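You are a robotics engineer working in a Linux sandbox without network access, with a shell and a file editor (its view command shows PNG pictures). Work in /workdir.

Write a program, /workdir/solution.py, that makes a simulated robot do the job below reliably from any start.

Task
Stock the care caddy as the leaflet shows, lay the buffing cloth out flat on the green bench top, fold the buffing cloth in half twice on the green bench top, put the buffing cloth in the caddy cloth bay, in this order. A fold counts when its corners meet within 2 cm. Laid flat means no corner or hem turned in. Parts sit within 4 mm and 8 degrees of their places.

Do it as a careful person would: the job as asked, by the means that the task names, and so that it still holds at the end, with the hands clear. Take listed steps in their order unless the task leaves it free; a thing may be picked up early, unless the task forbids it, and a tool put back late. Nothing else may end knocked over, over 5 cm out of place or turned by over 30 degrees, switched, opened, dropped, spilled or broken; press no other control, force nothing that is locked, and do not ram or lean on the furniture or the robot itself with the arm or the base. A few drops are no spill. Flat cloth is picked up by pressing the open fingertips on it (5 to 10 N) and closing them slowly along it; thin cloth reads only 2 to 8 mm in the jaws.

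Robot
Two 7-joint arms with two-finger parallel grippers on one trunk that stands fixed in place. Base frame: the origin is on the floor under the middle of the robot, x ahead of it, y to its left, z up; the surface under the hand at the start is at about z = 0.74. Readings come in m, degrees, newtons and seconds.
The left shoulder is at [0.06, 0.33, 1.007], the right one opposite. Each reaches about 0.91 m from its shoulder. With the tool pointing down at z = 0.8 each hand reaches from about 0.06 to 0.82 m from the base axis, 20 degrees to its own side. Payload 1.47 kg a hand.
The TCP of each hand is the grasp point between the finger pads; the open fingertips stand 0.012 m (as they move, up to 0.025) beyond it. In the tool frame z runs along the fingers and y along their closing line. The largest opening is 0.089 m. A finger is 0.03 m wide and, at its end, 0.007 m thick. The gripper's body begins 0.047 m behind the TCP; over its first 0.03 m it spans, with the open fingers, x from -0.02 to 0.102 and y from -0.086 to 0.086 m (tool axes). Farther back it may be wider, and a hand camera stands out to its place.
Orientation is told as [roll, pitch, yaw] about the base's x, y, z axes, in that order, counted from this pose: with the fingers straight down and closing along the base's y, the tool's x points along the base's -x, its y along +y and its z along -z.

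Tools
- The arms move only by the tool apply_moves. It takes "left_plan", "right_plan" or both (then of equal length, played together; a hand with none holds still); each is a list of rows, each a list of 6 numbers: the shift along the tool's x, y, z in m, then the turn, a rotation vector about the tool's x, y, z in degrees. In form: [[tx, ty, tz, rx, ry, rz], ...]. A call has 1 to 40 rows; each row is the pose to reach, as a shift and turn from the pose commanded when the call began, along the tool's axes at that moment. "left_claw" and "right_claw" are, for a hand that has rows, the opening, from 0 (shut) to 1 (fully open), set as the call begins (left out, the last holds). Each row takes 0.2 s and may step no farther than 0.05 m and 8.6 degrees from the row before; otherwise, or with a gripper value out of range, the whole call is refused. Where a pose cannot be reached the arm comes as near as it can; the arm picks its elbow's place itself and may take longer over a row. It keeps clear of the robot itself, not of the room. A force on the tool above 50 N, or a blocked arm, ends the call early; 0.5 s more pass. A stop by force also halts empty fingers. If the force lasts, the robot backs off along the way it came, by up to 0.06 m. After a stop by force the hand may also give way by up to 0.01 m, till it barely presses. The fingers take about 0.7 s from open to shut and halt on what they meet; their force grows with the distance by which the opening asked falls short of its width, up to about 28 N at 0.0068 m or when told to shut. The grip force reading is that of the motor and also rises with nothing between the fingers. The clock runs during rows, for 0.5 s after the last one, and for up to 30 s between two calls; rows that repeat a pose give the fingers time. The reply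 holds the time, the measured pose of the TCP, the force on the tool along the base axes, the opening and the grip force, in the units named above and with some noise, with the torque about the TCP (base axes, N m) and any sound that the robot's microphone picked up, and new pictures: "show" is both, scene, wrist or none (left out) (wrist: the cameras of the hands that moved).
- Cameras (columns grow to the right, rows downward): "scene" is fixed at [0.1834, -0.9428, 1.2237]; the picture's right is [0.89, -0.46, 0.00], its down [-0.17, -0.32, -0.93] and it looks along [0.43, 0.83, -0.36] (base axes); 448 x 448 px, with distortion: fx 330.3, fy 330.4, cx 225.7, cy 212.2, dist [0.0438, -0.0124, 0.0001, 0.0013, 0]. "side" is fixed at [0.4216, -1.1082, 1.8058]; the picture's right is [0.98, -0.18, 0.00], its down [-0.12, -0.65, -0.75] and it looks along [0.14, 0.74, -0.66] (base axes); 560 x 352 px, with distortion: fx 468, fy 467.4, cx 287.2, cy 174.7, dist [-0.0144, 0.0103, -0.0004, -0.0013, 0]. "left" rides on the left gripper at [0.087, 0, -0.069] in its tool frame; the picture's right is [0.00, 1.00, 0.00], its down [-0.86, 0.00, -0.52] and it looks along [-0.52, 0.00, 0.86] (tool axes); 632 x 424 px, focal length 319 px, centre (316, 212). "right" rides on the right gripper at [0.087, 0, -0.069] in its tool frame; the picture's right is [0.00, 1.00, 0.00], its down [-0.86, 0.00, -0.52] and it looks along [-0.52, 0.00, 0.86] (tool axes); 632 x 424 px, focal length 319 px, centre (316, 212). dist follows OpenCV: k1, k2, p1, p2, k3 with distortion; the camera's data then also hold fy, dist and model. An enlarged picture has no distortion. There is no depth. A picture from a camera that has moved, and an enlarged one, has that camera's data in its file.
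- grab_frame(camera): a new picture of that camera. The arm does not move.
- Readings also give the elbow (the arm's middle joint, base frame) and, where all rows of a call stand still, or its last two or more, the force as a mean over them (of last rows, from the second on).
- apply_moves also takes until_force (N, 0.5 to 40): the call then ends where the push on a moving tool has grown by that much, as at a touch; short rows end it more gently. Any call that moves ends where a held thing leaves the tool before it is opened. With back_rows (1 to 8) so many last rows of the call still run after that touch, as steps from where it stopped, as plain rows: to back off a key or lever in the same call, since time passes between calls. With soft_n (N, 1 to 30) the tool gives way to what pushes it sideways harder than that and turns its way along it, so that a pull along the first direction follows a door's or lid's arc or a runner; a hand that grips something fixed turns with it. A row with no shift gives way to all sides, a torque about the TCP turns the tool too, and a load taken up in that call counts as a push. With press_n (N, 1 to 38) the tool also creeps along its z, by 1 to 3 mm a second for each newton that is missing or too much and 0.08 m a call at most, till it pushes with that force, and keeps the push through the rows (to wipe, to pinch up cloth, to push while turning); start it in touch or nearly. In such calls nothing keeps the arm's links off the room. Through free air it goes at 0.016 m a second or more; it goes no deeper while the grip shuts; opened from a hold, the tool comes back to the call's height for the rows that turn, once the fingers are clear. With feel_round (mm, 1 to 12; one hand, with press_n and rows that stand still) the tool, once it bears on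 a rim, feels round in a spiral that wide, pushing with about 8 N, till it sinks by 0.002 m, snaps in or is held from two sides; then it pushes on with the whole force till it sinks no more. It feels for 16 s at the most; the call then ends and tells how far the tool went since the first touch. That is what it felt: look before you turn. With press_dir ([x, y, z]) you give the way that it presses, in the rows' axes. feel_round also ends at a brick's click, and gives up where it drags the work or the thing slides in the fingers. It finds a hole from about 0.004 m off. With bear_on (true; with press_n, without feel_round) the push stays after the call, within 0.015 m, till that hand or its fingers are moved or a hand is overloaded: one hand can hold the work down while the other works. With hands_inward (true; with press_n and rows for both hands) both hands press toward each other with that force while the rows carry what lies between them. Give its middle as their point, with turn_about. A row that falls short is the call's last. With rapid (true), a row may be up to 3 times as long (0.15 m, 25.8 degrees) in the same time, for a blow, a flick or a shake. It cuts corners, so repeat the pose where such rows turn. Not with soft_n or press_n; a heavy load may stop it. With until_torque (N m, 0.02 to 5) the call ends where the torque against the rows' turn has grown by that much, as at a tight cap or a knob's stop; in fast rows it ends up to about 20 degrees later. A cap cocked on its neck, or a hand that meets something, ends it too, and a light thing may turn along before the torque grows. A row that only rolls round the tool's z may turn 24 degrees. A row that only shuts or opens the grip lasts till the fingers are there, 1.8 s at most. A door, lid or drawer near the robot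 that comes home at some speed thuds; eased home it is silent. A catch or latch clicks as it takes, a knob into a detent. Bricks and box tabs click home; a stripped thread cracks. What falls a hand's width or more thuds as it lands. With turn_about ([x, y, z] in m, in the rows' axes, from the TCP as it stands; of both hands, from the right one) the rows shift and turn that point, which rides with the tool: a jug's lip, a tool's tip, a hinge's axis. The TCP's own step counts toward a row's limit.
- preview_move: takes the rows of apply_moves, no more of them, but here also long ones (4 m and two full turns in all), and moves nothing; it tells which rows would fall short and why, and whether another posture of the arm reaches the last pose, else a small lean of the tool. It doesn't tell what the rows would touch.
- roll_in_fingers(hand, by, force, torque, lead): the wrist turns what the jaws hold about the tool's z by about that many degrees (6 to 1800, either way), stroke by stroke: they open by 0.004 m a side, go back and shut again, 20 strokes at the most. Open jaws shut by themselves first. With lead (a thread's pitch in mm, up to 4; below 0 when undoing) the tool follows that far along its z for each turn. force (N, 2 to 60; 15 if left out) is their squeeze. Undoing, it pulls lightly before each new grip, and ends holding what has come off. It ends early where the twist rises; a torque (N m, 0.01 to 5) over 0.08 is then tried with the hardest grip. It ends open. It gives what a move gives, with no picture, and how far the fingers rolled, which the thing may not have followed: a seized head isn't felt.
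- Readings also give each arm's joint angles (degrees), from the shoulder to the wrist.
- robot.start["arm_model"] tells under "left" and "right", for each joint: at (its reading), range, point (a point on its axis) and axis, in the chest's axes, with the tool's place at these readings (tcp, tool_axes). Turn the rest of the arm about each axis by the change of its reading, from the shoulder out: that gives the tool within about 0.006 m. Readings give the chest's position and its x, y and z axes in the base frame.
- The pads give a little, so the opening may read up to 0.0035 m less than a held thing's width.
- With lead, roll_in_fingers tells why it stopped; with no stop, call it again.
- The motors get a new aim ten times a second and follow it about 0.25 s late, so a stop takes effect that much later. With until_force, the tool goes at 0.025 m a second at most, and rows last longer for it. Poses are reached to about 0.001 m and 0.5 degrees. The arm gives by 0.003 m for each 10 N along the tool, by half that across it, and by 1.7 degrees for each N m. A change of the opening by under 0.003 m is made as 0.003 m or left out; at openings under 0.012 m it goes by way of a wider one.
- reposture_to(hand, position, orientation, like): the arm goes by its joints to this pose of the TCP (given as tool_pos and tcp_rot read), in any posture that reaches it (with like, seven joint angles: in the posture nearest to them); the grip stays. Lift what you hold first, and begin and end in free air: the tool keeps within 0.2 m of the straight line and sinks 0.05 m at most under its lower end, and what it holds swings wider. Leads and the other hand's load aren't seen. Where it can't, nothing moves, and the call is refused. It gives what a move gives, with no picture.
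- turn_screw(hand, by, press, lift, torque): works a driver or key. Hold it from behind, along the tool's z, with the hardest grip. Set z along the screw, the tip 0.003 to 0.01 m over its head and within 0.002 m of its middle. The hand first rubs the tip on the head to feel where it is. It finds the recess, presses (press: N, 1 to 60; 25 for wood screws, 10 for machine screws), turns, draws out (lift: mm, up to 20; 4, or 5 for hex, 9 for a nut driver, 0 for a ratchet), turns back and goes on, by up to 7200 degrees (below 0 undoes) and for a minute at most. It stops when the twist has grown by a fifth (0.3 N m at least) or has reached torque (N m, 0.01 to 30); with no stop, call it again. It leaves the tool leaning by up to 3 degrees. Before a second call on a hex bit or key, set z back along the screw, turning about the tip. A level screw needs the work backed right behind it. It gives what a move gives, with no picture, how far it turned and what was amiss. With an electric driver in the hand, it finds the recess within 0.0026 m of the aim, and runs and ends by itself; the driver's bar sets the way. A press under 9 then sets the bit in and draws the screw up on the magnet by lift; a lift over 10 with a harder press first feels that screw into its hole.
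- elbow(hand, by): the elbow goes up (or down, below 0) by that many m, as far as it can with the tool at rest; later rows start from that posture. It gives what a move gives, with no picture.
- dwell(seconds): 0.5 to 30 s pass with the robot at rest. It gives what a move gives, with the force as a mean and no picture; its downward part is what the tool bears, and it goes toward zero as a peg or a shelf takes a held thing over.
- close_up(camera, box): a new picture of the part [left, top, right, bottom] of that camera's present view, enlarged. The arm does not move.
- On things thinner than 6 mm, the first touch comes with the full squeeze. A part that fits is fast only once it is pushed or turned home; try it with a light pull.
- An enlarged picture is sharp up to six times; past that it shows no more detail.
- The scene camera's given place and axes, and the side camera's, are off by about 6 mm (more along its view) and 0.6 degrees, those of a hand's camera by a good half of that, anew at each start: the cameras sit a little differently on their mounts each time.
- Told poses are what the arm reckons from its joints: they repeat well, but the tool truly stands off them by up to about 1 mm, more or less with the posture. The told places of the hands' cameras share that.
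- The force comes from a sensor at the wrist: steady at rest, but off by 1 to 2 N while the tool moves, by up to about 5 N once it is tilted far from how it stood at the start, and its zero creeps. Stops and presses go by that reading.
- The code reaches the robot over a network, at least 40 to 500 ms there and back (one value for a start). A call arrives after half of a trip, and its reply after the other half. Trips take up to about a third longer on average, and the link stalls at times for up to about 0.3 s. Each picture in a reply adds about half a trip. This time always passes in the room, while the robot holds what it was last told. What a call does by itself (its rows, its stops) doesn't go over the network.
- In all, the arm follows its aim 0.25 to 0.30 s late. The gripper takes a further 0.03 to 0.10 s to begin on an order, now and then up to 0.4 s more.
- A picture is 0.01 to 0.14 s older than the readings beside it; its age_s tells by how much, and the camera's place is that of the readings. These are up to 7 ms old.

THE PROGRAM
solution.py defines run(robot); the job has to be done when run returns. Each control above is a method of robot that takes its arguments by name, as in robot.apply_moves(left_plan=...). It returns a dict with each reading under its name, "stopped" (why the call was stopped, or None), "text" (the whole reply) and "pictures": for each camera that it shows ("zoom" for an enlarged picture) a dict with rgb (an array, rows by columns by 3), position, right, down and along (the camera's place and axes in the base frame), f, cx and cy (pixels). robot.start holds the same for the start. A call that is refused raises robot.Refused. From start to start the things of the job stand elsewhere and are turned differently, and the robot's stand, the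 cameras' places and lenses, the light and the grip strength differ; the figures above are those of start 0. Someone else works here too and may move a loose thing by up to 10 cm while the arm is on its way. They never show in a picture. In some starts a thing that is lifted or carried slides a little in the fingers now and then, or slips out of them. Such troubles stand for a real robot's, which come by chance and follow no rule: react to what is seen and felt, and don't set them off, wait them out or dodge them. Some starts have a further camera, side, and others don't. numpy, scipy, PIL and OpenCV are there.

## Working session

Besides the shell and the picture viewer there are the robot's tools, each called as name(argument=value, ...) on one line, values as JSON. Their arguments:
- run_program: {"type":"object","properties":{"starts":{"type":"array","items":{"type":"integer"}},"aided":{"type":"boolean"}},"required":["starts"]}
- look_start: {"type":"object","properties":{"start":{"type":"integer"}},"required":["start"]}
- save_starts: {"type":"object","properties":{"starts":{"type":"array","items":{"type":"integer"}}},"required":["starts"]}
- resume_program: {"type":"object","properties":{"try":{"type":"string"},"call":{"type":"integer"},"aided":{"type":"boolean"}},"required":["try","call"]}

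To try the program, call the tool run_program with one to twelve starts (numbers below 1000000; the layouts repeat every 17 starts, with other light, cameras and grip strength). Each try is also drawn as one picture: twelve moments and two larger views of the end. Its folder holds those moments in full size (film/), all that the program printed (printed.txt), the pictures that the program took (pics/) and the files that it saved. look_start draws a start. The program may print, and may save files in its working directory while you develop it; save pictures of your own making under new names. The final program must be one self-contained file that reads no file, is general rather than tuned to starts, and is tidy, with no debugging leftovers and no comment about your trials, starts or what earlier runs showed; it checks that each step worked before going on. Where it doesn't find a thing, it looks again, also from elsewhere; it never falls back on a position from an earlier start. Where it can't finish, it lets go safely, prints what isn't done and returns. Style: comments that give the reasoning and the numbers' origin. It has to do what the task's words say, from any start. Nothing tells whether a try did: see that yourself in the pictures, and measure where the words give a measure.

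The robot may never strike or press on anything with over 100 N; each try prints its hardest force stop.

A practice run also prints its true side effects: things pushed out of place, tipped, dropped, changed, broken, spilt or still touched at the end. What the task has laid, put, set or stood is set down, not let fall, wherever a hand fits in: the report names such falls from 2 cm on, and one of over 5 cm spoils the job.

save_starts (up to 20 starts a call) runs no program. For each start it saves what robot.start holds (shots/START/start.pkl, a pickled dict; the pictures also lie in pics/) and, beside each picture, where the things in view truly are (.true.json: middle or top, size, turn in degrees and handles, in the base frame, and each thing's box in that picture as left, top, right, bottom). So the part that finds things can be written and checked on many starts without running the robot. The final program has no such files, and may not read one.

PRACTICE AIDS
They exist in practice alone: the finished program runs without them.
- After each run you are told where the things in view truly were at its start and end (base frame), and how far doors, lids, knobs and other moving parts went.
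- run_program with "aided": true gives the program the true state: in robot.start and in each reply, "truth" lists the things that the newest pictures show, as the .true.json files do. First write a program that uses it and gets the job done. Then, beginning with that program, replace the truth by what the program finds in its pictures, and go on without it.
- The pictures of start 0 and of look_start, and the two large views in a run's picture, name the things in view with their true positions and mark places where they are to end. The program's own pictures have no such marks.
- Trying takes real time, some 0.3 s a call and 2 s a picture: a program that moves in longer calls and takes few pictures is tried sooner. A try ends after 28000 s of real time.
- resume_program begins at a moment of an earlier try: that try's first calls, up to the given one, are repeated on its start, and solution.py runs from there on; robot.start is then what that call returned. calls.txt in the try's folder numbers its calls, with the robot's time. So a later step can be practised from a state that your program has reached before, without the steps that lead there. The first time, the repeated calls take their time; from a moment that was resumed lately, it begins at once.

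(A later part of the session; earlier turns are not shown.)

View /workdir/v/a.png

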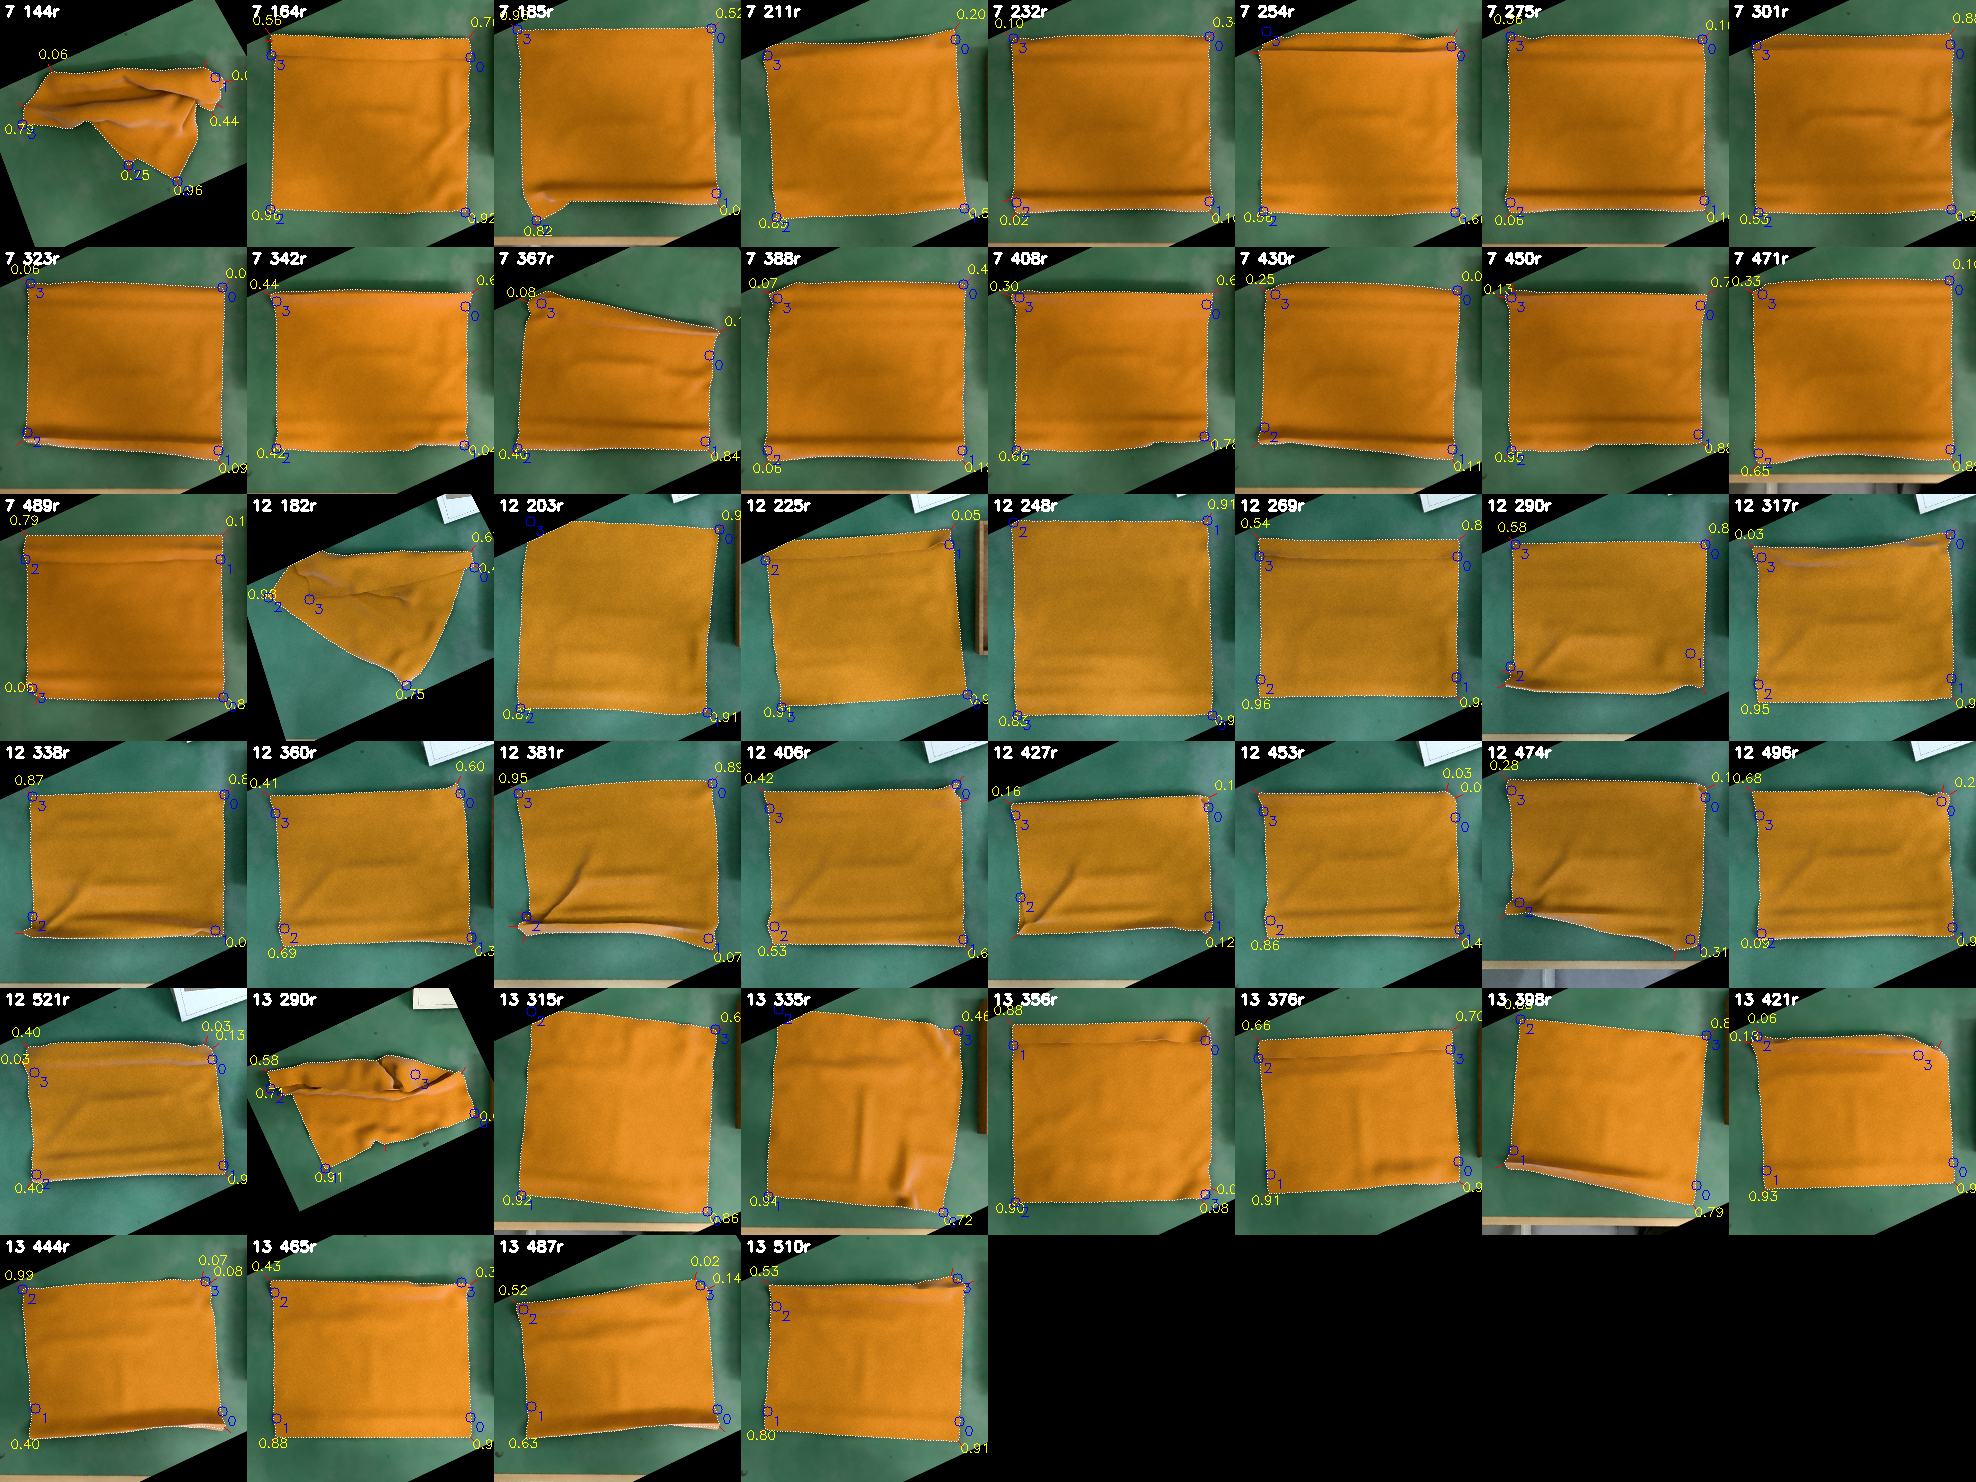

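```bash
cd /workdir; wc -l dev/*.py; cat dev/f_cloth.py
```

```text
   410 dev/a_motion.py
   208 dev/b_view.py
    36 dev/c1.py
   465 dev/c_find.py
   246 dev/d_bench.py
    42 dev/dbg.py
    27 dev/e1.py
    34 dev/e2.py
    10 dev/e3.py
    10 dev/e3h.py
    21 dev/e4.py
    16 dev/e5.py
   319 dev/e_stock.py
     2 dev/ed.py
   128 dev/f_cloth.py
    35 dev/fake.py
    13 dev/fitik.py
   477 dev/g_cloth.py
    15 dev/h_run.py
    33 dev/kin0.py
    38 dev/ld.py
    61 dev/lib0.py
    14 dev/mkres.py
     4 dev/quiet.py
    18 dev/r1.py
    10 dev/r2.py
     8 dev/res.py
    15 dev/show.py
    21 dev/story.py
    16 dev/sum.py
     8 dev/t_br.py
    39 dev/t_cad.py
     6 dev/t_cal.py
    25 dev/t_col.py
    26 dev/t_col2.py
     8 dev/t_er.py
     7 dev/t_find.py
    12 dev/t_h2.py
    19 dev/t_heap.py
     7 dev/t_ih.py
    19 dev/t_item.py
    16 dev/t_item2.py
    10 dev/t_kin.py
    13 dev/t_l.py
     5 dev/t_l2.py
    18 dev/t_l3.py
    15 dev/t_lay.py
    18 dev/t_m.py
     8 dev/t_o.py
    45 dev/t_plan.py
    11 dev/t_prof.py
    12 dev/t_prof2.py
    11 dev/t_rect.py
     6 dev/t_s.py
    21 dev/t_v.py
     4 dev/t_who.py
    31 dev/t_why.py
    19 dev/t_why2.py
    12 dev/t_wood.py
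     6 dev/t_ws.py
    21 dev/wr.py
    25 dev/x0.py
    14 dev/x1.py
    10 dev/x10.py
    32 dev/x11.py
    14 dev/x12.py
    11 dev/x13.py
    14 dev/x14.py
    21 dev/x2.py
    28 dev/x3.py
    27 dev/x4.py
    36 dev/x5.py
    32 dev/x6.py
     9 dev/x7.py
    23 dev/x8.py
    18 dev/x9.py
  3544 total


# ---------------------------------------------------------------------------
# The cloth as seen from above
# ---------------------------------------------------------------------------
SIDE = 0.294        # the cloth is a square of this side (measured in pictures)


def cross2(a, b):
    return a[..., 0] * b[..., 1] - a[..., 1] * b[..., 0]


class Tip:
    """A point that sticks out of the outline. `inward` halves its angle, and
    `merit` is near 1 for one of the cloth's own corners that lies flat and alone."""

    def __init__(self, point, inward, angle, merit):
        self.point, self.inward, self.angle, self.merit = point, inward, angle, merit


class Outline:
    """The cloth's outline on the level z: `points` run round it 1 mm apart, counter-clockwise."""

    CELL = 0.001

    def __init__(self, view, pixels, mask, z):
        self.view, self.pixels, self.z = view, pixels, z
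        self.sight = cv2.erode(mask, np.ones((5, 5)), borderValue=0)
        rim = max(cv2.findContours(pixels, cv2.RETR_EXTERNAL, cv2.CHAIN_APPROX_NONE)[0], key=len)[:, 0]
        self.whole = view.sample(self.sight, rim).min() > 0.5
        points = ndimage.gaussian_filter1d(view.onto(rim, z)[:, :2], 1.0, axis=0, mode="wrap")
        self.area = cross2(points, np.roll(points, -1, 0)).sum() / 2
        points, self.area = points[::1 if self.area > 0 else -1], abs(self.area)
        closed = np.vstack([points, points[:1]])
        run = np.r_[0, np.cumsum(np.linalg.norm(np.diff(closed, axis=0), axis=1))]
        steps = np.arange(0, run[-1], self.CELL)
        self.points = np.stack([np.interp(steps, run, closed[:, i]) for i in (0, 1)], 1)
        self.middle = at((self.points.min(0) + self.points.max(0)) / 2, z)
        moments = cv2.moments(self.points.astype(np.float32) * 1000)
        self.centre = np.array([moments["m10"] / moments["m00"] / 1000, moments["m01"] / moments["m00"] / 1000, z])

    @staticmethod
    def paint(view, mask, wood):
        """The cloth's pixels, or None. Its rounded edges shine pale, so the orange is grown by a little
        into whatever is redder than green. The caddy's `wood` has the same hue, but not half the colour."""
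        red, green, blue = cv2.split(view.smooth)
        orange = (view.hue > 14) & (view.hue < 40) & (view.saturation > 0.52) & (mask > 0.5)
        pure = orange & (view.saturation > 0.8) & (red - blue > 0.9)
        if not pure.any():
            return None
        orange &= ~wood | ((view.saturation > 0.7) & (red - blue > 0.55 * np.median((red - blue)[pure])))
        orange = cv2.morphologyEx(orange.astype(np.uint8), cv2.MORPH_OPEN, np.ones((3, 3)))
        reach = 2 * int(view.f / 110) + 1
        pixels = orange | (cv2.dilate(orange, np.ones((reach, reach))) & (red > 1.1 * green) & (mask > 0.5) & ~wood)
        count, labels, stats, _ = cv2.connectedComponentsWithStats(pixels)
        if count < 2 or stats[1:, cv2.CC_STAT_AREA].max() < (view.f / 15) ** 2:
            return None
        return ndimage.binary_fill_holes(labels == 1 + np.argmax(stats[1:, cv2.CC_STAT_AREA])).astype(np.uint8)

    def covers(self, points):
        return self.view.sample(self.pixels.astype(np.float32), self.view.project(points))

    def bite(self, point, closing, opening):
        """The place nearest to the point where fingers that close along that heading
        stand wholly on the cloth (they are 7 mm thick and 30 mm wide); or None."""
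        along, across = (opening / 2 + 0.011) * heading(closing), heading(closing + 90)
        probes = np.array([a * along + b * across for a, b in
                           ((1, 0.005), (1, -0.005), (-1, 0.005), (-1, -0.005), (0, 0.015), (0, -0.015))])
        places = at(point, self.z) + level_grid((-0.07, -0.07), (0.07, 0.07), 0.0015, 0).reshape(-1, 3)
        places = places[self.covers(places[:, None] + probes).min(1) > 0.5]
        return places[np.argmin(np.linalg.norm(places - point, axis=1))] if len(places) else None

    def creased(self, point, radius=0.018):
        """The share of the cloth round this point that is a hem or crease lying over other cloth. There
        the brightness changes by over 3 % in a millimetre; on smooth cloth by half that at most."""
        patch = self.view.project(point + level_grid((-radius,) * 2, (radius,) * 2, 0.0005, 0))
        bright = cv2.GaussianBlur(self.view.sample(self.view.log, patch)[..., :2].mean(2), (0, 0), 1.4)
        inner = cv2.erode(self.view.sample(self.pixels, patch), cv2.getStructuringElement(cv2.MORPH_ELLIPSE, (13, 13)))
        return ((np.hypot(*np.gradient(bright)) > 0.015) * inner).sum() / max(inner.sum(), 400)

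    def tips(self):
        """Every bulge of the outline. An own corner has straight hems that meet sharply at a
        right angle, and no crease close by; where a fold ends, the outline is rounded."""
        points, count = self.points, len(self.points)
        back, ahead = np.roll(points, 9, 0) - points, np.roll(points, -9, 0) - points
        angles = np.degrees(np.arctan2(cross2(ahead, back), (ahead * back).sum(1))) % 360
        sharpest = (angles == ndimage.minimum_filter1d(angles, 17, mode="wrap")) & (angles < 152)
        tips = []
        clear = self.view.sample(self.sight, self.view.project(np.c_[points, np.full(count, self.z)])) > 0.99
        for i in np.flatnonzero(sharpest & ndimage.minimum_filter1d(clear, 21, mode="wrap")):
            ways, feet, bends = [], [], []
            for sense in (1, -1):
                hem = points[(i + sense * np.arange(3, 20)) % count]
                _, spread, axes = np.linalg.svd(hem - hem.mean(0))
                ways.append(axes[0] * np.sign(axes[0] @ (hem[-1] - hem[0])))
                feet.append(hem.mean(0))
                bends.append(spread[1] / np.sqrt(len(hem)))
            angle = np.degrees(np.arctan2(cross2(*ways), ways[0] @ ways[1])) % 360
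            inward = at(turn(UP, np.radians(angle / 2))[:2, :2] @ ways[0], 0)
            meet = feet[0] + ways[0] * cross2(feet[1] - feet[0], ways[1]) / max(cross2(*ways), 0.2)
            blunt = np.linalg.norm(points - meet, axis=1).min()
            creased = self.creased(at(points[i], self.z) + 0.018 * inward)
            merit = np.exp(-((angle - 90) / 25) ** 2 - (max(blunt - 0.0012, 0) / 0.0015) ** 2
                           - (max(bends) / 0.0008) ** 2 - (creased / 0.15) ** 2)
            tip = Tip(at(meet if blunt < 0.003 else points[i], self.z), inward, angle, merit)
            tip.info = blunt, max(bends), creased
            tips.append(tip)
        return tips

    def quadrangle(self):
        """The four corners of the quadrangle that follows the outline best, in its
        order, and how far from it the outline strays at most."""
        hull = cv2.convexHull(self.points.astype(np.float32))
        corners = cv2.boxPoints(cv2.minAreaRect(hull)).astype(float)
        corners = corners[::1 if cross2(corners[1] - corners[0], corners[2] - corners[1]) > 0 else -1]
        for _ in range(3):
            ways = np.array([unit(b - a) for a, b in zip(corners, np.roll(corners, -1, 0))])
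            nearest = np.argmin(np.abs(cross2(ways, self.points[:, None] - corners)), 1)
            if np.bincount(nearest, minlength=4).min() < 20:
                return np.c_[corners, np.full(4, self.z)], 1.0
            lines = [cv2.fitLine(self.points[nearest == k].astype(np.float32) * 1000, cv2.DIST_HUBER, 0, 0.01, 0.01)[:, 0]
                     for k in range(4)]
            corners = np.array([a[2:] + a[:2] * cross2(b[2:] - a[2:], b[:2]) / cross2(a[:2], b[:2])
                                for a, b in zip(np.roll(lines, 1, 0), lines)], float) / 1000
        ways = np.array([unit(b - a) for a, b in zip(corners, np.roll(corners, -1, 0))])
        stray = np.abs(cross2(ways, self.points[:, None] - corners)).min(1).max()
        missing = np.linalg.norm(self.points[:, None] - corners, axis=2).min(0).max()
        return np.c_[corners, np.full(4, self.z)], max(stray, missing)
```

```bash
cd /workdir; cat dev/g_cloth.py
```

```text
# ---------------------------------------------------------------------------
# Handling the cloth
# ---------------------------------------------------------------------------
def fingertips(point, rot):
    """The hand's pose with its nearly shut fingertips at that point."""
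    return point - tip_length(0.01) * rot[:, 2] + 0.014 * abs(rot[2, 0]) * UP, rot


class Cloth:
    """Lays the cloth flat, folds it and puts it away, with a look at it between any two moves.

    Every move ends with the cloth trailing behind the hands. What trails comes to lie straight,
    and the part in the jaws never has to turn over, which would leave a hem turned in."""

    BITE = 0.045        # the fingers are set down this far apart: a shorter span will not buckle
    PRESS = 7.0         # N, of the 5 to 10 that the task gives
    LIGHT = 2.5         # N: too little to drag the lower of two layers along
    LAYER = 0.0026      # what the jaws read on a pleat, for each layer in it
    HAND = hand_points(BITE, 0.02)

    def __init__(self, bench):
        self.bench, self.rig = bench, bench.rig
        # The cloth's place is between the caddy and the wall, so far back
        # that it stays on the bench if it slips from the fingers.
        caddy = bench.caddy
        self.right = max(caddy.point((s * Caddy.HALF[0], Caddy.HALF[1]), 0)[1] for s in (1, -1))
        self.front = bench.front if bench.front is not None else caddy.pose[0] - 0.25
        self.near = max(self.front + 0.04, 0.32)
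        self.middle = np.array([self.near + SIDE / 2, self.right + 0.025 + SIDE / 2, BENCH])
        self.spot = self.middle + (0.06, 0.05, 0)      # where to look for it first
        self.holding = []       # the hands that have it
        self.spent = []         # pairs of points by which it was last laid, or could not be taken
        self.folds = None       # how often it has been folded since it lay flat; None if it is in disorder
        self.spine = None       # the way that its second fold faces

    # -- seeing -------------------------------------------------------------------
    def viewpoint(self, spot):
        """A pose of the right hand whose camera has the spot half a metre below it and
        12 degrees above its axis, which is the middle of what the fingers leave free."""
        options = itertools.product((0, 0.08, 0.16, 0.24), (20, 30, 40, 10), (0.52, 0.45), (180, 205))
        for aside, lean, height, yaw in sorted(options, key=lambda o: np.hypot(o[0], 0.008 * (o[1] - 20)) - o[2]):
            rot = attitude(yaw, lean, yaw + 180)
            eye = at(spot, BENCH + height) + height * np.tan(np.radians(lean - 19)) * heading(yaw) - (0, aside, 0)
            pose = eye - rot @ CAMERA_AT, rot
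            if self.rig.fits("right", [pose]):
                return pose
        raise Failed("the right hand cannot get its camera over the cloth")

    def outline(self, view, z):
        pos, rot = self.rig.pose("left")
        hand = [pos + box_points(box, 0.05) @ rot.T for box in hand_boxes(self.rig.opening("left"))]
        mask = view.without(hand, base=self.bench.mask(view))
        pixels = Outline.paint(view, mask, view.without([self.bench.caddy.corners()], base=np.ones_like(mask)) == 0)
        return None if pixels is None else Outline(view, pixels, mask, z)

    def look(self):
        """The cloth's outline, from above and enlarged."""
        bench, rig = self.bench, self.rig
        bench.park("left")
        z = BENCH + (0.002, 0.004, 0.008)[self.folds or 0]      # the height of its edges
        for spot in (self.spot, self.middle, self.middle + (0.1, 0.15, 0), self.middle + (0, -0.25, 0)):
            for last in (False, False, True):
                bench.travel("right", self.viewpoint(spot), grip=FULL_OPENING, hold=1)
                view = hand_view(rig, "right")
                outline = self.outline(view, z)
                if outline is None:
                    break
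                if outline.whole or last or np.linalg.norm((outline.middle - spot)[:2]) < 0.02:
                    self.spot = outline.middle
                    rows, columns = np.nonzero(outline.pixels)
                    box = np.clip([columns.min() - 14, rows.min() - 14, columns.max() + 14, rows.max() + 14],
                                  0, view.rgb.shape[1::-1] * 2)
                    view = hand_view(rig, "right", rig.call("close_up", camera="right", box=box.tolist()))
                    return self.outline(view, z) or outline
                spot = outline.middle
        raise Failed("the cloth is not to be seen")

    @staticmethod
    def neat(outline, folds):
        """Whether this is the outline of the cloth lying flat (0), or in half once or twice. A hem
        turned in makes a side short. Corners 0.02 m apart make a side of the fold 0.01 m long."""
        corners, stray = outline.quadrangle()
        sides = np.linalg.norm(corners - np.roll(corners, 1, 0), axis=1)
        sizes = SIDE * np.array([(1, 1, 1, 1), (1, 0.5, 1, 0.5), (0.5, 0.5, 0.5, 0.5)][folds])
        off = min(np.abs(sides - np.roll(sizes, shift)).max() for shift in (0, 1))
        skew = abs(np.linalg.norm(corners[0] - corners[2]) - np.linalg.norm(corners[1] - corners[3]))
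        return outline.whole and stray < 0.011 and off < 0.01 and skew < 0.02

    # -- planning the hands' moves ----------------------------------------------------
    def reach(self, hand, point, yaw, partner=None):
        """The pose with the fingertips at the point, leant as little as its reach and the room allow. Low down
        both fingertips have to be level, so it leans only about the closing line. With the other hand close
        by at the heading `partner`, the wrist leans away from it. None if out of reach."""
        rig, outward = self.rig, at(point - self.rig.chain[hand].shoulder, 0)
        toward = bearing(outward) + 180 * (np.linalg.norm(outward) < 0.45) if partner is None else partner
        if point[2] < BENCH + 0.02:
            toward = yaw + 180 * (abs(wrap(toward - yaw)) > 90)
        for lean in (0, 10, 20, 30, 40)[partner is not None:]:
            pose = fingertips(point, attitude(yaw, lean, toward))
            q = rig.chain[hand].posture(*pose, rig.SWIVELS[hand][0])
            if q is not None and rig.slack({hand: q}, [hand]) > 0.04 and q[3] > np.radians(36) and self.clear(pose):
                return pose
        return None

    def routes(self, hand, points, closing, turned=0.0, partner=None):
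        """Paths on which a hand comes down on the first point, to pinch along the heading `closing`,
        and then goes through the other points, turned by so many degrees. Its camera may face either way."""
        routes = []
        for yaw in sorted((closing + 90, closing - 90), key=lambda y: abs(wrap(y - 205))):
            poses = []
            for i, point in enumerate([at(points[0], HOVER - 0.04)] + points):
                if not poses or poses[-1] is not None:
                    by = turned * np.clip((i - 1) / 2, 0, 1)
                    poses.append(self.reach(hand, point, yaw + by, None if partner is None else partner + by))
            if poses[-1] is not None and points[0][0] > self.front + 0.01:
                routes.append(poses)
        return sorted(routes, key=lambda poses: round(poses[1][1][2, 2], 1))       # the more upright first

    def clear(self, pose):
        points = pose[0] + self.HAND @ pose[1].T
        return (self.bench.clearance(self.HAND, [(pose[0] + 0.004 * UP, pose[1])]) > 0.002
                and all(block.distance(points).min() > 0.015 for block in self.rig.obstacles))

    def plan(self, routes):
        """Of each hand's routes, the first that go together, and the joint angles to begin them with."""
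        for order in sorted(itertools.product(*(range(len(r)) for r in routes.values())), key=sum):
            paths = {hand: routes[hand][i] for hand, i in zip(routes, order)}
            joints = self.rig.rehearse(paths)
            if joints is not None:
                return paths, joints
        return None

    # -- making them ------------------------------------------------------------------
    def press_on(self, paths, joints, bite=BITE, press=PRESS):
        """Set the open fingertips on the cloth, at the paths' second poses."""
        bench, rig = self.bench, self.rig
        hands = [hand for hand in HANDS[::-1] if hand in paths]

        def bring(order):
            for hand in order:
                bench.travel(hand, paths[hand][0], grip=bite)
                rig.swing_elbow(hand, joints[hand])

        try:
            bring(hands)
        except Failed:      # the hand that came first is in the other's way
            bench.park("right")
            bring(hands[::-1])
        for height, options in ((0.02, {"step": 0.03}), (0.003, {"step": 0.005, "until_force": 4})):
            rig.play({hand: [(paths[hand][1][0] + height * UP, paths[hand][1][1])] for hand in hands}, **options)
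        self.holding = hands
        rig.grip(hands, bite, rows=4, press_n=press)

    def shut(self, layers=1, press=PRESS):
        """Pinch up the cloth. False, with the cloth smoothed down again, if a hand has fewer layers
        than that, or only the bare hem, which would slip out."""
        self.rig.grip(self.holding, 0.0, rows=5, press_n=press)
        self.debug("shut", self.holding)
        empty = [hand for hand in self.holding if not self.held(layers, [hand])]
        if empty and press == self.LIGHT:
            for opening in (self.BITE, 0.0):
                self.rig.grip(empty, opening, rows=5, press_n=self.PRESS)
            self.debug("shut", self.holding)
        if self.held(layers):
            return True
        self.let_go(press_n=3)
        return False

    def held(self, layers=1, hands=None):
        return all(self.rig.opening(hand) > (layers - 0.3) * self.LAYER for hand in hands or self.holding)

    def carry(self, paths, step=0.02):
        """Move the hands that hold the cloth. Where it slips from one, they go on all the same:
        every path ends with the cloth on the bench, well back from the edge."""
        for _ in range(3):
            if not self.rig.prepare(paths):
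                raise Failed("the arms have no clear way with the cloth")
            stopped = self.rig.play(paths, step=step)["stopped"]
            self.debug("carried", list(paths))
            if not stopped:
                return
            if self.held():
                break
            paths = {hand: path[-2:] for hand, path in paths.items()}
        raise Failed("an arm was stopped with the cloth")

    def let_go(self, shifts=None, opening=BITE, **options):
        """Open the hands, shifting each by its vector meanwhile, and lift them off."""
        rig, hands = self.rig, self.holding
        self.debug("laid", hands)
        poses = {hand: rig.pose(hand) for hand in hands}
        if options:
            rig.grip(hands, 0.0, rows=3, **options)
            poses = {hand: rig.pose(hand) for hand in hands}
        rig.play({hand: [(pos + (shifts[hand] if shifts else 0), rot)] for hand, (pos, rot) in poses.items()},
                 step=0.008, grip=opening, hold=1, anyway=True, **options)
        self.lift_off()

    def lift_off(self):
        rig, hands, self.holding = self.rig, self.holding, []
        self.debug("open", hands)
        rig.play({hand: [(rig.pose(hand)[0] + 0.05 * UP, rig.pose(hand)[1])] for hand in hands},
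                 step=0.02, anyway=True)
        self.debug("up", hands)

    def set_down(self):
        """After a move that broke off: lower what the hands still hold, and let it go."""
        rig = self.rig
        for hand in self.holding:
            pos, rot = rig.pose(hand)
            floor = max(self.bench.caddy.height(pos), BENCH) + 0.04
            path = {hand: [fingertips(at((max(pos[0], self.near + 0.03), pos[1]), floor), rot)]}
            if path[hand][0][0][2] < pos[2] and rig.prepare(path):
                rig.play(path, step=0.02)
        if self.holding:
            self.let_go()

    def fingertip(self, hand):
        pos, rot = self.rig.pose(hand)
        return pos + tip_length(0.01) * rot[:, 2]

    # -- laying it out flat -----------------------------------------------------------
    def pairs(self, outline):
        """Pairs of tips, one for the left hand and one for the right, the most promising first, each with how like a
        whole hem it looks. Else two far apart do: hung between them, the cloth opens and shows more corners."""
        rated, openness = [], min(outline.area / SIDE ** 2, 0.95)
        for a, b in itertools.permutations(outline.tips(), 2):
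            way, length = unit(b.point - a.point), np.linalg.norm(b.point - a.point)
            if way[1] > 0.15 or length < 0.16:
                continue
            angles = np.degrees(np.arccos(np.clip([a.inward @ way, -b.inward @ way], -1, 1)))
            angles *= np.sign(cross2(way, np.array([a.inward, b.inward]))) * np.sign(cross2(way, outline.centre - a.point))
            across = cross2(way, outline.points - a.point[:2])
            beyond = min(across.max(), -across.min())       # a hem has all of the cloth on one side
            hem = np.exp(-(max(abs(length - 0.28) - 0.02, 0) / 0.03) ** 2 - (((angles - 45) / 40) ** 2).sum() - (beyond / 0.05) ** 2)
            rating = (0.1 + a.merit) * (0.1 + b.merit) * (hem + 0.3 * (1 - openness) ** 2 * min(length / SIDE, 1) ** 3)
            rated.append((rating * 0.4 ** self.tries(a, b) * (1 - 0.3 * way[1]), a, b, hem * min(a.merit, b.merit)))
        return [pair for _, *pair in sorted(rated, key=lambda r: -r[0])]

    def tries(self, a, b):
        return sum(max(np.linalg.norm(a.point - p), np.linalg.norm(b.point - q)) < 0.06 for p, q in self.spent)

    def lay_points(self, pinches, way, travel, ironed):
        """Where the fingertips go that pinch at these points. Side by side they lift the cloth till it hangs free, and
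        trail it into its place along `way`. They go farther along than down, so that it lands taut, but the last bit is
        straight down: the hem that dangles from the jaws must not be dragged under. Then they go on as they open."""
        left, right = pinches
        hanging = SIDE - 0.045      # the rest is in the jaws
        start = at((self.near + (0 if way[0] > 0 else travel + 0.06), self.right + 0.06), BENCH + SIDE)
        end = start + travel * way
        stages = [start, at(start + 0.005 * way, BENCH + hanging + 0.01)]
        if ironed:
            stages += [at(end, BENCH + 0.018), at(end, BENCH + 0.004), at(end + 0.045 * way, BENCH + 0.004)]
        else:
            stages += [at(end, BENCH + max(hanging - travel, 0) + 0.035), at(end, BENCH + 0.022), at(end + 0.015 * way, BENCH + 0.022)]
        span = np.linalg.norm(right - left) * heading(90)
        shift = start + span / 2 - (left + right) / 2
        return {hand: [point, at(point + 0.25 * shift, BENCH + 0.12)] + [stage + side * span for stage in stages]
                for hand, point, side in zip(HANDS, pinches, (1, 0))}

    def lay_plan(self, outline, tips, askew, way, travel, ironed):
        """A plan for laying the cloth by these tips, or None. Pleats that run along the line between the hands let
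        it hang as a plain sheet; the more they are `askew` to it, the more they turn its sides in."""
        line = bearing(tips[1].point - tips[0].point)
        # An own corner tells how its hem runs.
        twists = [(tip.merit > 0.3) * np.clip(wrap(bearing(tip.inward) - line - 45, 90), -30, 30) for tip in tips]
        closings = [line + np.copysign(90 - askew, wrap(bearing(tip.inward) - line, 180)) + twist for tip, twist in zip(tips, twists)]
        pinches = [outline.bite(tip.point, closing, self.BITE) for tip, closing in zip(tips, closings)]
        if any(point is None for point in pinches):
            return None
        points = self.lay_points([at(point, BENCH) for point in pinches], way, travel, ironed)
        close = np.linalg.norm(pinches[1] - pinches[0]) < 0.215 and askew == 0      # upright, the wrists need that much
        routes = {}
        for hand, closing, twist, partner in zip(HANDS[::-1], closings[::-1], twists[::-1], (line + 180, line)):
            routes[hand] = self.routes(hand, points[hand], closing, wrap(-90 - line) - twist, partner + twist if close else None)
            if not routes[hand]:
                return None
        return self.plan(routes)

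    def lay_out(self, outline):
        """Take the cloth in both hands, draw it taut and lay it down. False if no pair of tips is in reach.

        Held by a whole hem, it is laid the same way up as it was, and that hem is ironed out. Otherwise the hem
        that trails is the one to come out whole, so it is laid away from the robot, with that hem in easy reach."""
        for a, b, whole in self.pairs(outline)[:12]:
            same = heading(0) * -(np.sign(cross2(b.point - a.point, outline.centre - a.point)) or 1.0)
            options = [(0, same, 0.27, True)] * bool(whole > 0.12 and not self.tries(a, b))
            options += [(askew, heading(0), travel, False) for askew in (0, 45, 90) for travel in (0.25, 0.18)]
            for askew, way, travel, ironed in options:
                plan = self.lay_plan(outline, (a, b), askew, way, travel, ironed)
                if plan is not None:
                    self.debug("chose", [], a.point, b.point, (a.merit, b.merit, whole), (askew / 1e3, way[0] / 1e3, travel, ironed / 1e3))
                    # Where it lies double, a light pinch may get the top layer alone, and the rest falls open.
                    doubled = outline.area < 0.6 * SIDE ** 2
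                    self.press_on(*plan, press=self.LIGHT if doubled else self.PRESS)
                    if self.shut(press=self.LIGHT if doubled else self.PRESS):
                        self.stretch_and_lay(plan[0], way, ironed)
                    else:
                        self.spent.append((a.point, b.point))
                    return True
        return False

    def stretch_and_lay(self, paths, way, ironed):
        """Lift the cloth; the left hand draws it taut, as far as the wall lets it; then both lay it down."""
        rig, (pos, rot) = self.rig, paths["left"][3]

        def widened(by):
            return {"left": [(p + (0, by, 0), r) for p, r in paths["left"][3:]], "right": paths["right"][3:]}

        self.carry({hand: path[2:4] for hand, path in paths.items()}, step=0.03)
        most = min(1.3 * SIDE - (pos[1] - paths["right"][3][0][1]), 0.2)
        most = next((by for by in np.arange(most, 0, -0.02) if rig.rehearse(widened(by), choices=3)), 0.0)
        if most and self.held() and rig.prepare({"left": widened(most)["left"][:1]}):
            rig.go("left", pos + (0, most, 0), rot, step=0.005, until_force=2.0)
        self.debug("stretched", HANDS)
        # Eased by 4 mm, the hem lands straight but not under strain.
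        paths = widened(max(rig.pose("left")[0][1] - pos[1] - 0.004, 0))
        self.carry({hand: path[:-2] for hand, path in paths.items()}, step=0.03)
        self.debug("over", HANDS)
        self.carry({hand: path[-2:-1] for hand, path in paths.items()}, step=0.008 if ironed else 0.02)
        if ironed:
            self.iron(way)
        else:
            self.let_go({hand: 0.015 * way for hand in HANDS})
        self.spot, self.spent = self.middle, [[self.fingertip(hand) + 0.02 * way for hand in HANDS]]

    def iron(self, way):
        """Let go by undoing the pinch. The fingers press on the cloth; the inner one goes on a little, and
        the outer one by the whole opening more, which draws the pleat out flat."""
        rig, press, opened = self.rig, 6, 0.0
        rig.grip(self.holding, 0.0, rows=4, press_n=press)
        self.debug("pressed", HANDS)
        for opening in (0.02, 0.04, 0.06):
            shift = ((opening - opened) / 2 + 0.005) * way
            rig.play({hand: [(rig.pose(hand)[0] + shift, rig.pose(hand)[1])] for hand in self.holding},
                     step=0.008, grip=opening, hold=1, anyway=True, press_n=press)
            opened = opening
            self.debug("op", HANDS)
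        self.lift_off()

    def trail(self, outline, points, press=PRESS):
        """With one hand, lift the cloth near one of these points and trail it across its place."""
        self.bench.park("right")
        ends = [self.middle + (-0.03, side * 0.13, 0) for side in (-1, 1)]
        for place, closing in itertools.product(points, (90, 0, 45, 135)):
            point = outline.bite(place, closing, self.BITE)
            for hand, (start, end) in zip(HANDS, (ends, ends[::-1])) if point is not None else ():
                point[2] = self.bench.caddy.height(point)
                stages = [point, at(point, BENCH + 0.2), at(start, BENCH + 0.33), at(end, BENCH + 0.008)]
                plan = self.plan({hand: self.routes(hand, stages, closing, wrap(90 - closing, 180))})
                if plan is not None:
                    self.debug("trail", [], point)
                    self.press_on(*plan, press=press)
                    if self.shut(press=press):
                        self.carry({hand: plan[0][hand][2:]}, step=0.03)
                        self.let_go()
                        self.spot, self.spent = self.middle, []
                    return
        raise Failed("no hand can get at the cloth")

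    # -- folding ----------------------------------------------------------------------
    @staticmethod
    def hang_points(point, aside, target, way):
        """Where the fingertips go that have pinched a fold at the point: up, till both halves hang free, and
        along `way` till these lie round the target. The hand is `aside` of the fold's middle, and has 0.02 m in its jaws."""
        end = target + aside + way * (SIDE / 4 - 0.02)
        start = end - way * (SIDE / 2 + 0.01)
        return [point, at(point, BENCH + 0.12), at(start, max(target[2] + SIDE / 2 + 0.008, BENCH + SIDE / 2 + 0.01)),
                end - 0.04 * way + 0.028 * UP, end + 0.01 * UP]

    def lay_fold(self, paths, way, target):
        self.carry({hand: path[2:] for hand, path in paths.items()})
        self.spot = target
        # Going on a little as they open, the fingers tip the fold over forward.
        self.let_go({hand: 0.012 * way for hand in paths}, opening=0.032)

    def first_fold(self, outline):
        """Both hands pinch up the cloth's middle line at its ends, so that the hems fall together."""
        target = np.array([self.near + 0.1, self.middle[1], BENCH])
        corners = outline.quadrangle()[0]
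        middles = (corners + np.roll(corners, 1, 0)) / 2
        lines = sorted((sorted(middles[i::2], key=lambda p: -p[1]) for i in (0, 1)), key=lambda l: l[1][1] - l[0][1])
        for (left, right), way in itertools.product(lines, (heading(180), heading(0))):
            along = unit(left - right)
            half = np.linalg.norm(left - right) / 2 - 0.016
            plan = self.plan({hand: self.routes(hand, self.hang_points(at((left + right) / 2 + side * half * along, BENCH),
                                                                       side * (half - 0.002) * heading(90), target, way),
                                                bearing(along) + 90, wrap(90 - bearing(along)))
                              for hand, side in zip(HANDS, (1, -1))})
            if plan is not None:
                self.press_on(*plan)
                if self.shut():
                    self.folds = 1
                    self.lay_fold(plan[0], way, target)
                return
        raise Failed("the hands cannot get at the cloth's middle line")

    def second_fold(self, outline):
        """Doubled, it is stiff enough for one hand, which pinches up both layers in the middle."""
        self.bench.park("right")
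        target = np.array([self.near + 0.1, self.right + 0.15, BENCH])
        corners = outline.quadrangle()[0]
        along = unit(max((corners[i + 1] - corners[i] + corners[i - 2] - corners[i - 1] for i in (0, 1)), key=np.linalg.norm))
        for way, hand in itertools.product((heading(90), heading(-90)), HANDS):
            along *= np.sign(along @ way) or 1
            # The half that comes to lie on top has 6 mm farther to go round the fold.
            point = at(corners.mean(0) - 0.003 * along, BENCH)
            plan = self.plan({hand: self.routes(hand, self.hang_points(point, 0, target, way),
                                                bearing(along), wrap(bearing(way) - bearing(along)))})
            if plan is not None:
                self.press_on(*plan, bite=0.05)
                if self.shut(layers=2):
                    self.folds, self.spine = 2, way
                    self.lay_fold(plan[0], way, target)
                return
        raise Failed("no hand can get at the folded cloth's middle")

    def put_away(self, outline):
        """Take the folded cloth by its last fold, which holds all four layers together, and trail it into the bay.
        A pinch from above would get the top layer only, so one finger stands beside it and scoops it up."""
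        bench, rig, bite = self.bench, self.rig, 0.04
        bench.park("right")
        corners = outline.quadrangle()[0]
        middles = (corners + np.roll(corners, 1, 0)) / 2
        i = np.argmax(middles @ self.spine)
        out = unit(np.cross(corners[i] - corners[i - 1], UP))
        point = at(middles[i] + (0.006 - bite / 2) * out, BENCH)
        target = bench.caddy.point(Caddy.BAY, Caddy.BAY_FLOOR)
        ways = np.degrees(bench.caddy.pose[2]) + np.arange(0, 360, 90)
        for way, hand in itertools.product(sorted(ways, key=lambda w: abs(wrap(w - bearing(out)))), HANDS[::-1]):
            points = self.hang_points(point, 0, target, heading(way))
            points[1:2] = [at(point - 0.06 * out, BENCH + 0.13), at(points[2], Caddy.TOP + SIDE / 2 + 0.015)]
            plan = self.plan({hand: self.routes(hand, points, bearing(out), wrap(way - bearing(out)))})
            if plan is not None:
                self.press_on(*plan, bite=bite, press=5)
                # The hand follows the outer finger, so that the inner one stays put and drags no layer along.
                for opening in (0.028, 0.016, 0.0):
                    pos, rot = rig.pose(hand)
                    rig.go(hand, pos - 0.006 * out, rot, grip=opening, hold=1, press_n=5)
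                if self.shut(layers=2, press=5):
                    self.spine = heading(way)
                    self.lay_fold(plan[0], self.spine, target)
                return
        raise Failed("no hand can take the folded cloth to the bay")

    def in_bay(self, outline):
        caddy = self.bench.caddy
        local = (np.c_[outline.points, np.zeros(len(outline.points))] - caddy.point(Caddy.BAY, 0)) @ turn(UP, caddy.pose[2])
        return np.abs(local).max() < Caddy.BAY_HALF + 0.002

    # -- the whole of it ----------------------------------------------------------------
    def stow(self):
        """Each look decides the next move. A fold that came out untidy is opened and laid flat again."""
        lays = 0
        for _ in range(self.variant("rounds", 40)):
            try:
                outline = self.look()
                if self.folds is None or not self.neat(outline, self.folds):
                    self.folds = 0 if self.neat(outline, 0) else None
                self.debug("sides", [], outline)
                if self.folds == 2 and self.in_bay(outline):
                    return
                if self.folds is not None:
                    lays = 0
                    (self.first_fold, self.second_fold, self.put_away)[self.folds](outline)
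                else:
                    # Where two hands get nowhere, one hand stirs it up for them.
                    lays = lays + 1 if outline.area < 0.6 * SIDE ** 2 else 0
                    if lays % 5 == 4 or not self.lay_out(outline):
                        tips = sorted(outline.tips(), key=lambda t: -np.linalg.norm(t.point - outline.centre) - 0.05 * t.merit)
                        self.trail(outline, [tip.point for tip in tips] + [outline.centre])
            except Failed as trouble:
                print(f"With the cloth: {trouble}.")
                self.set_down()
        raise Failed("the cloth is not folded and in its bay")
```

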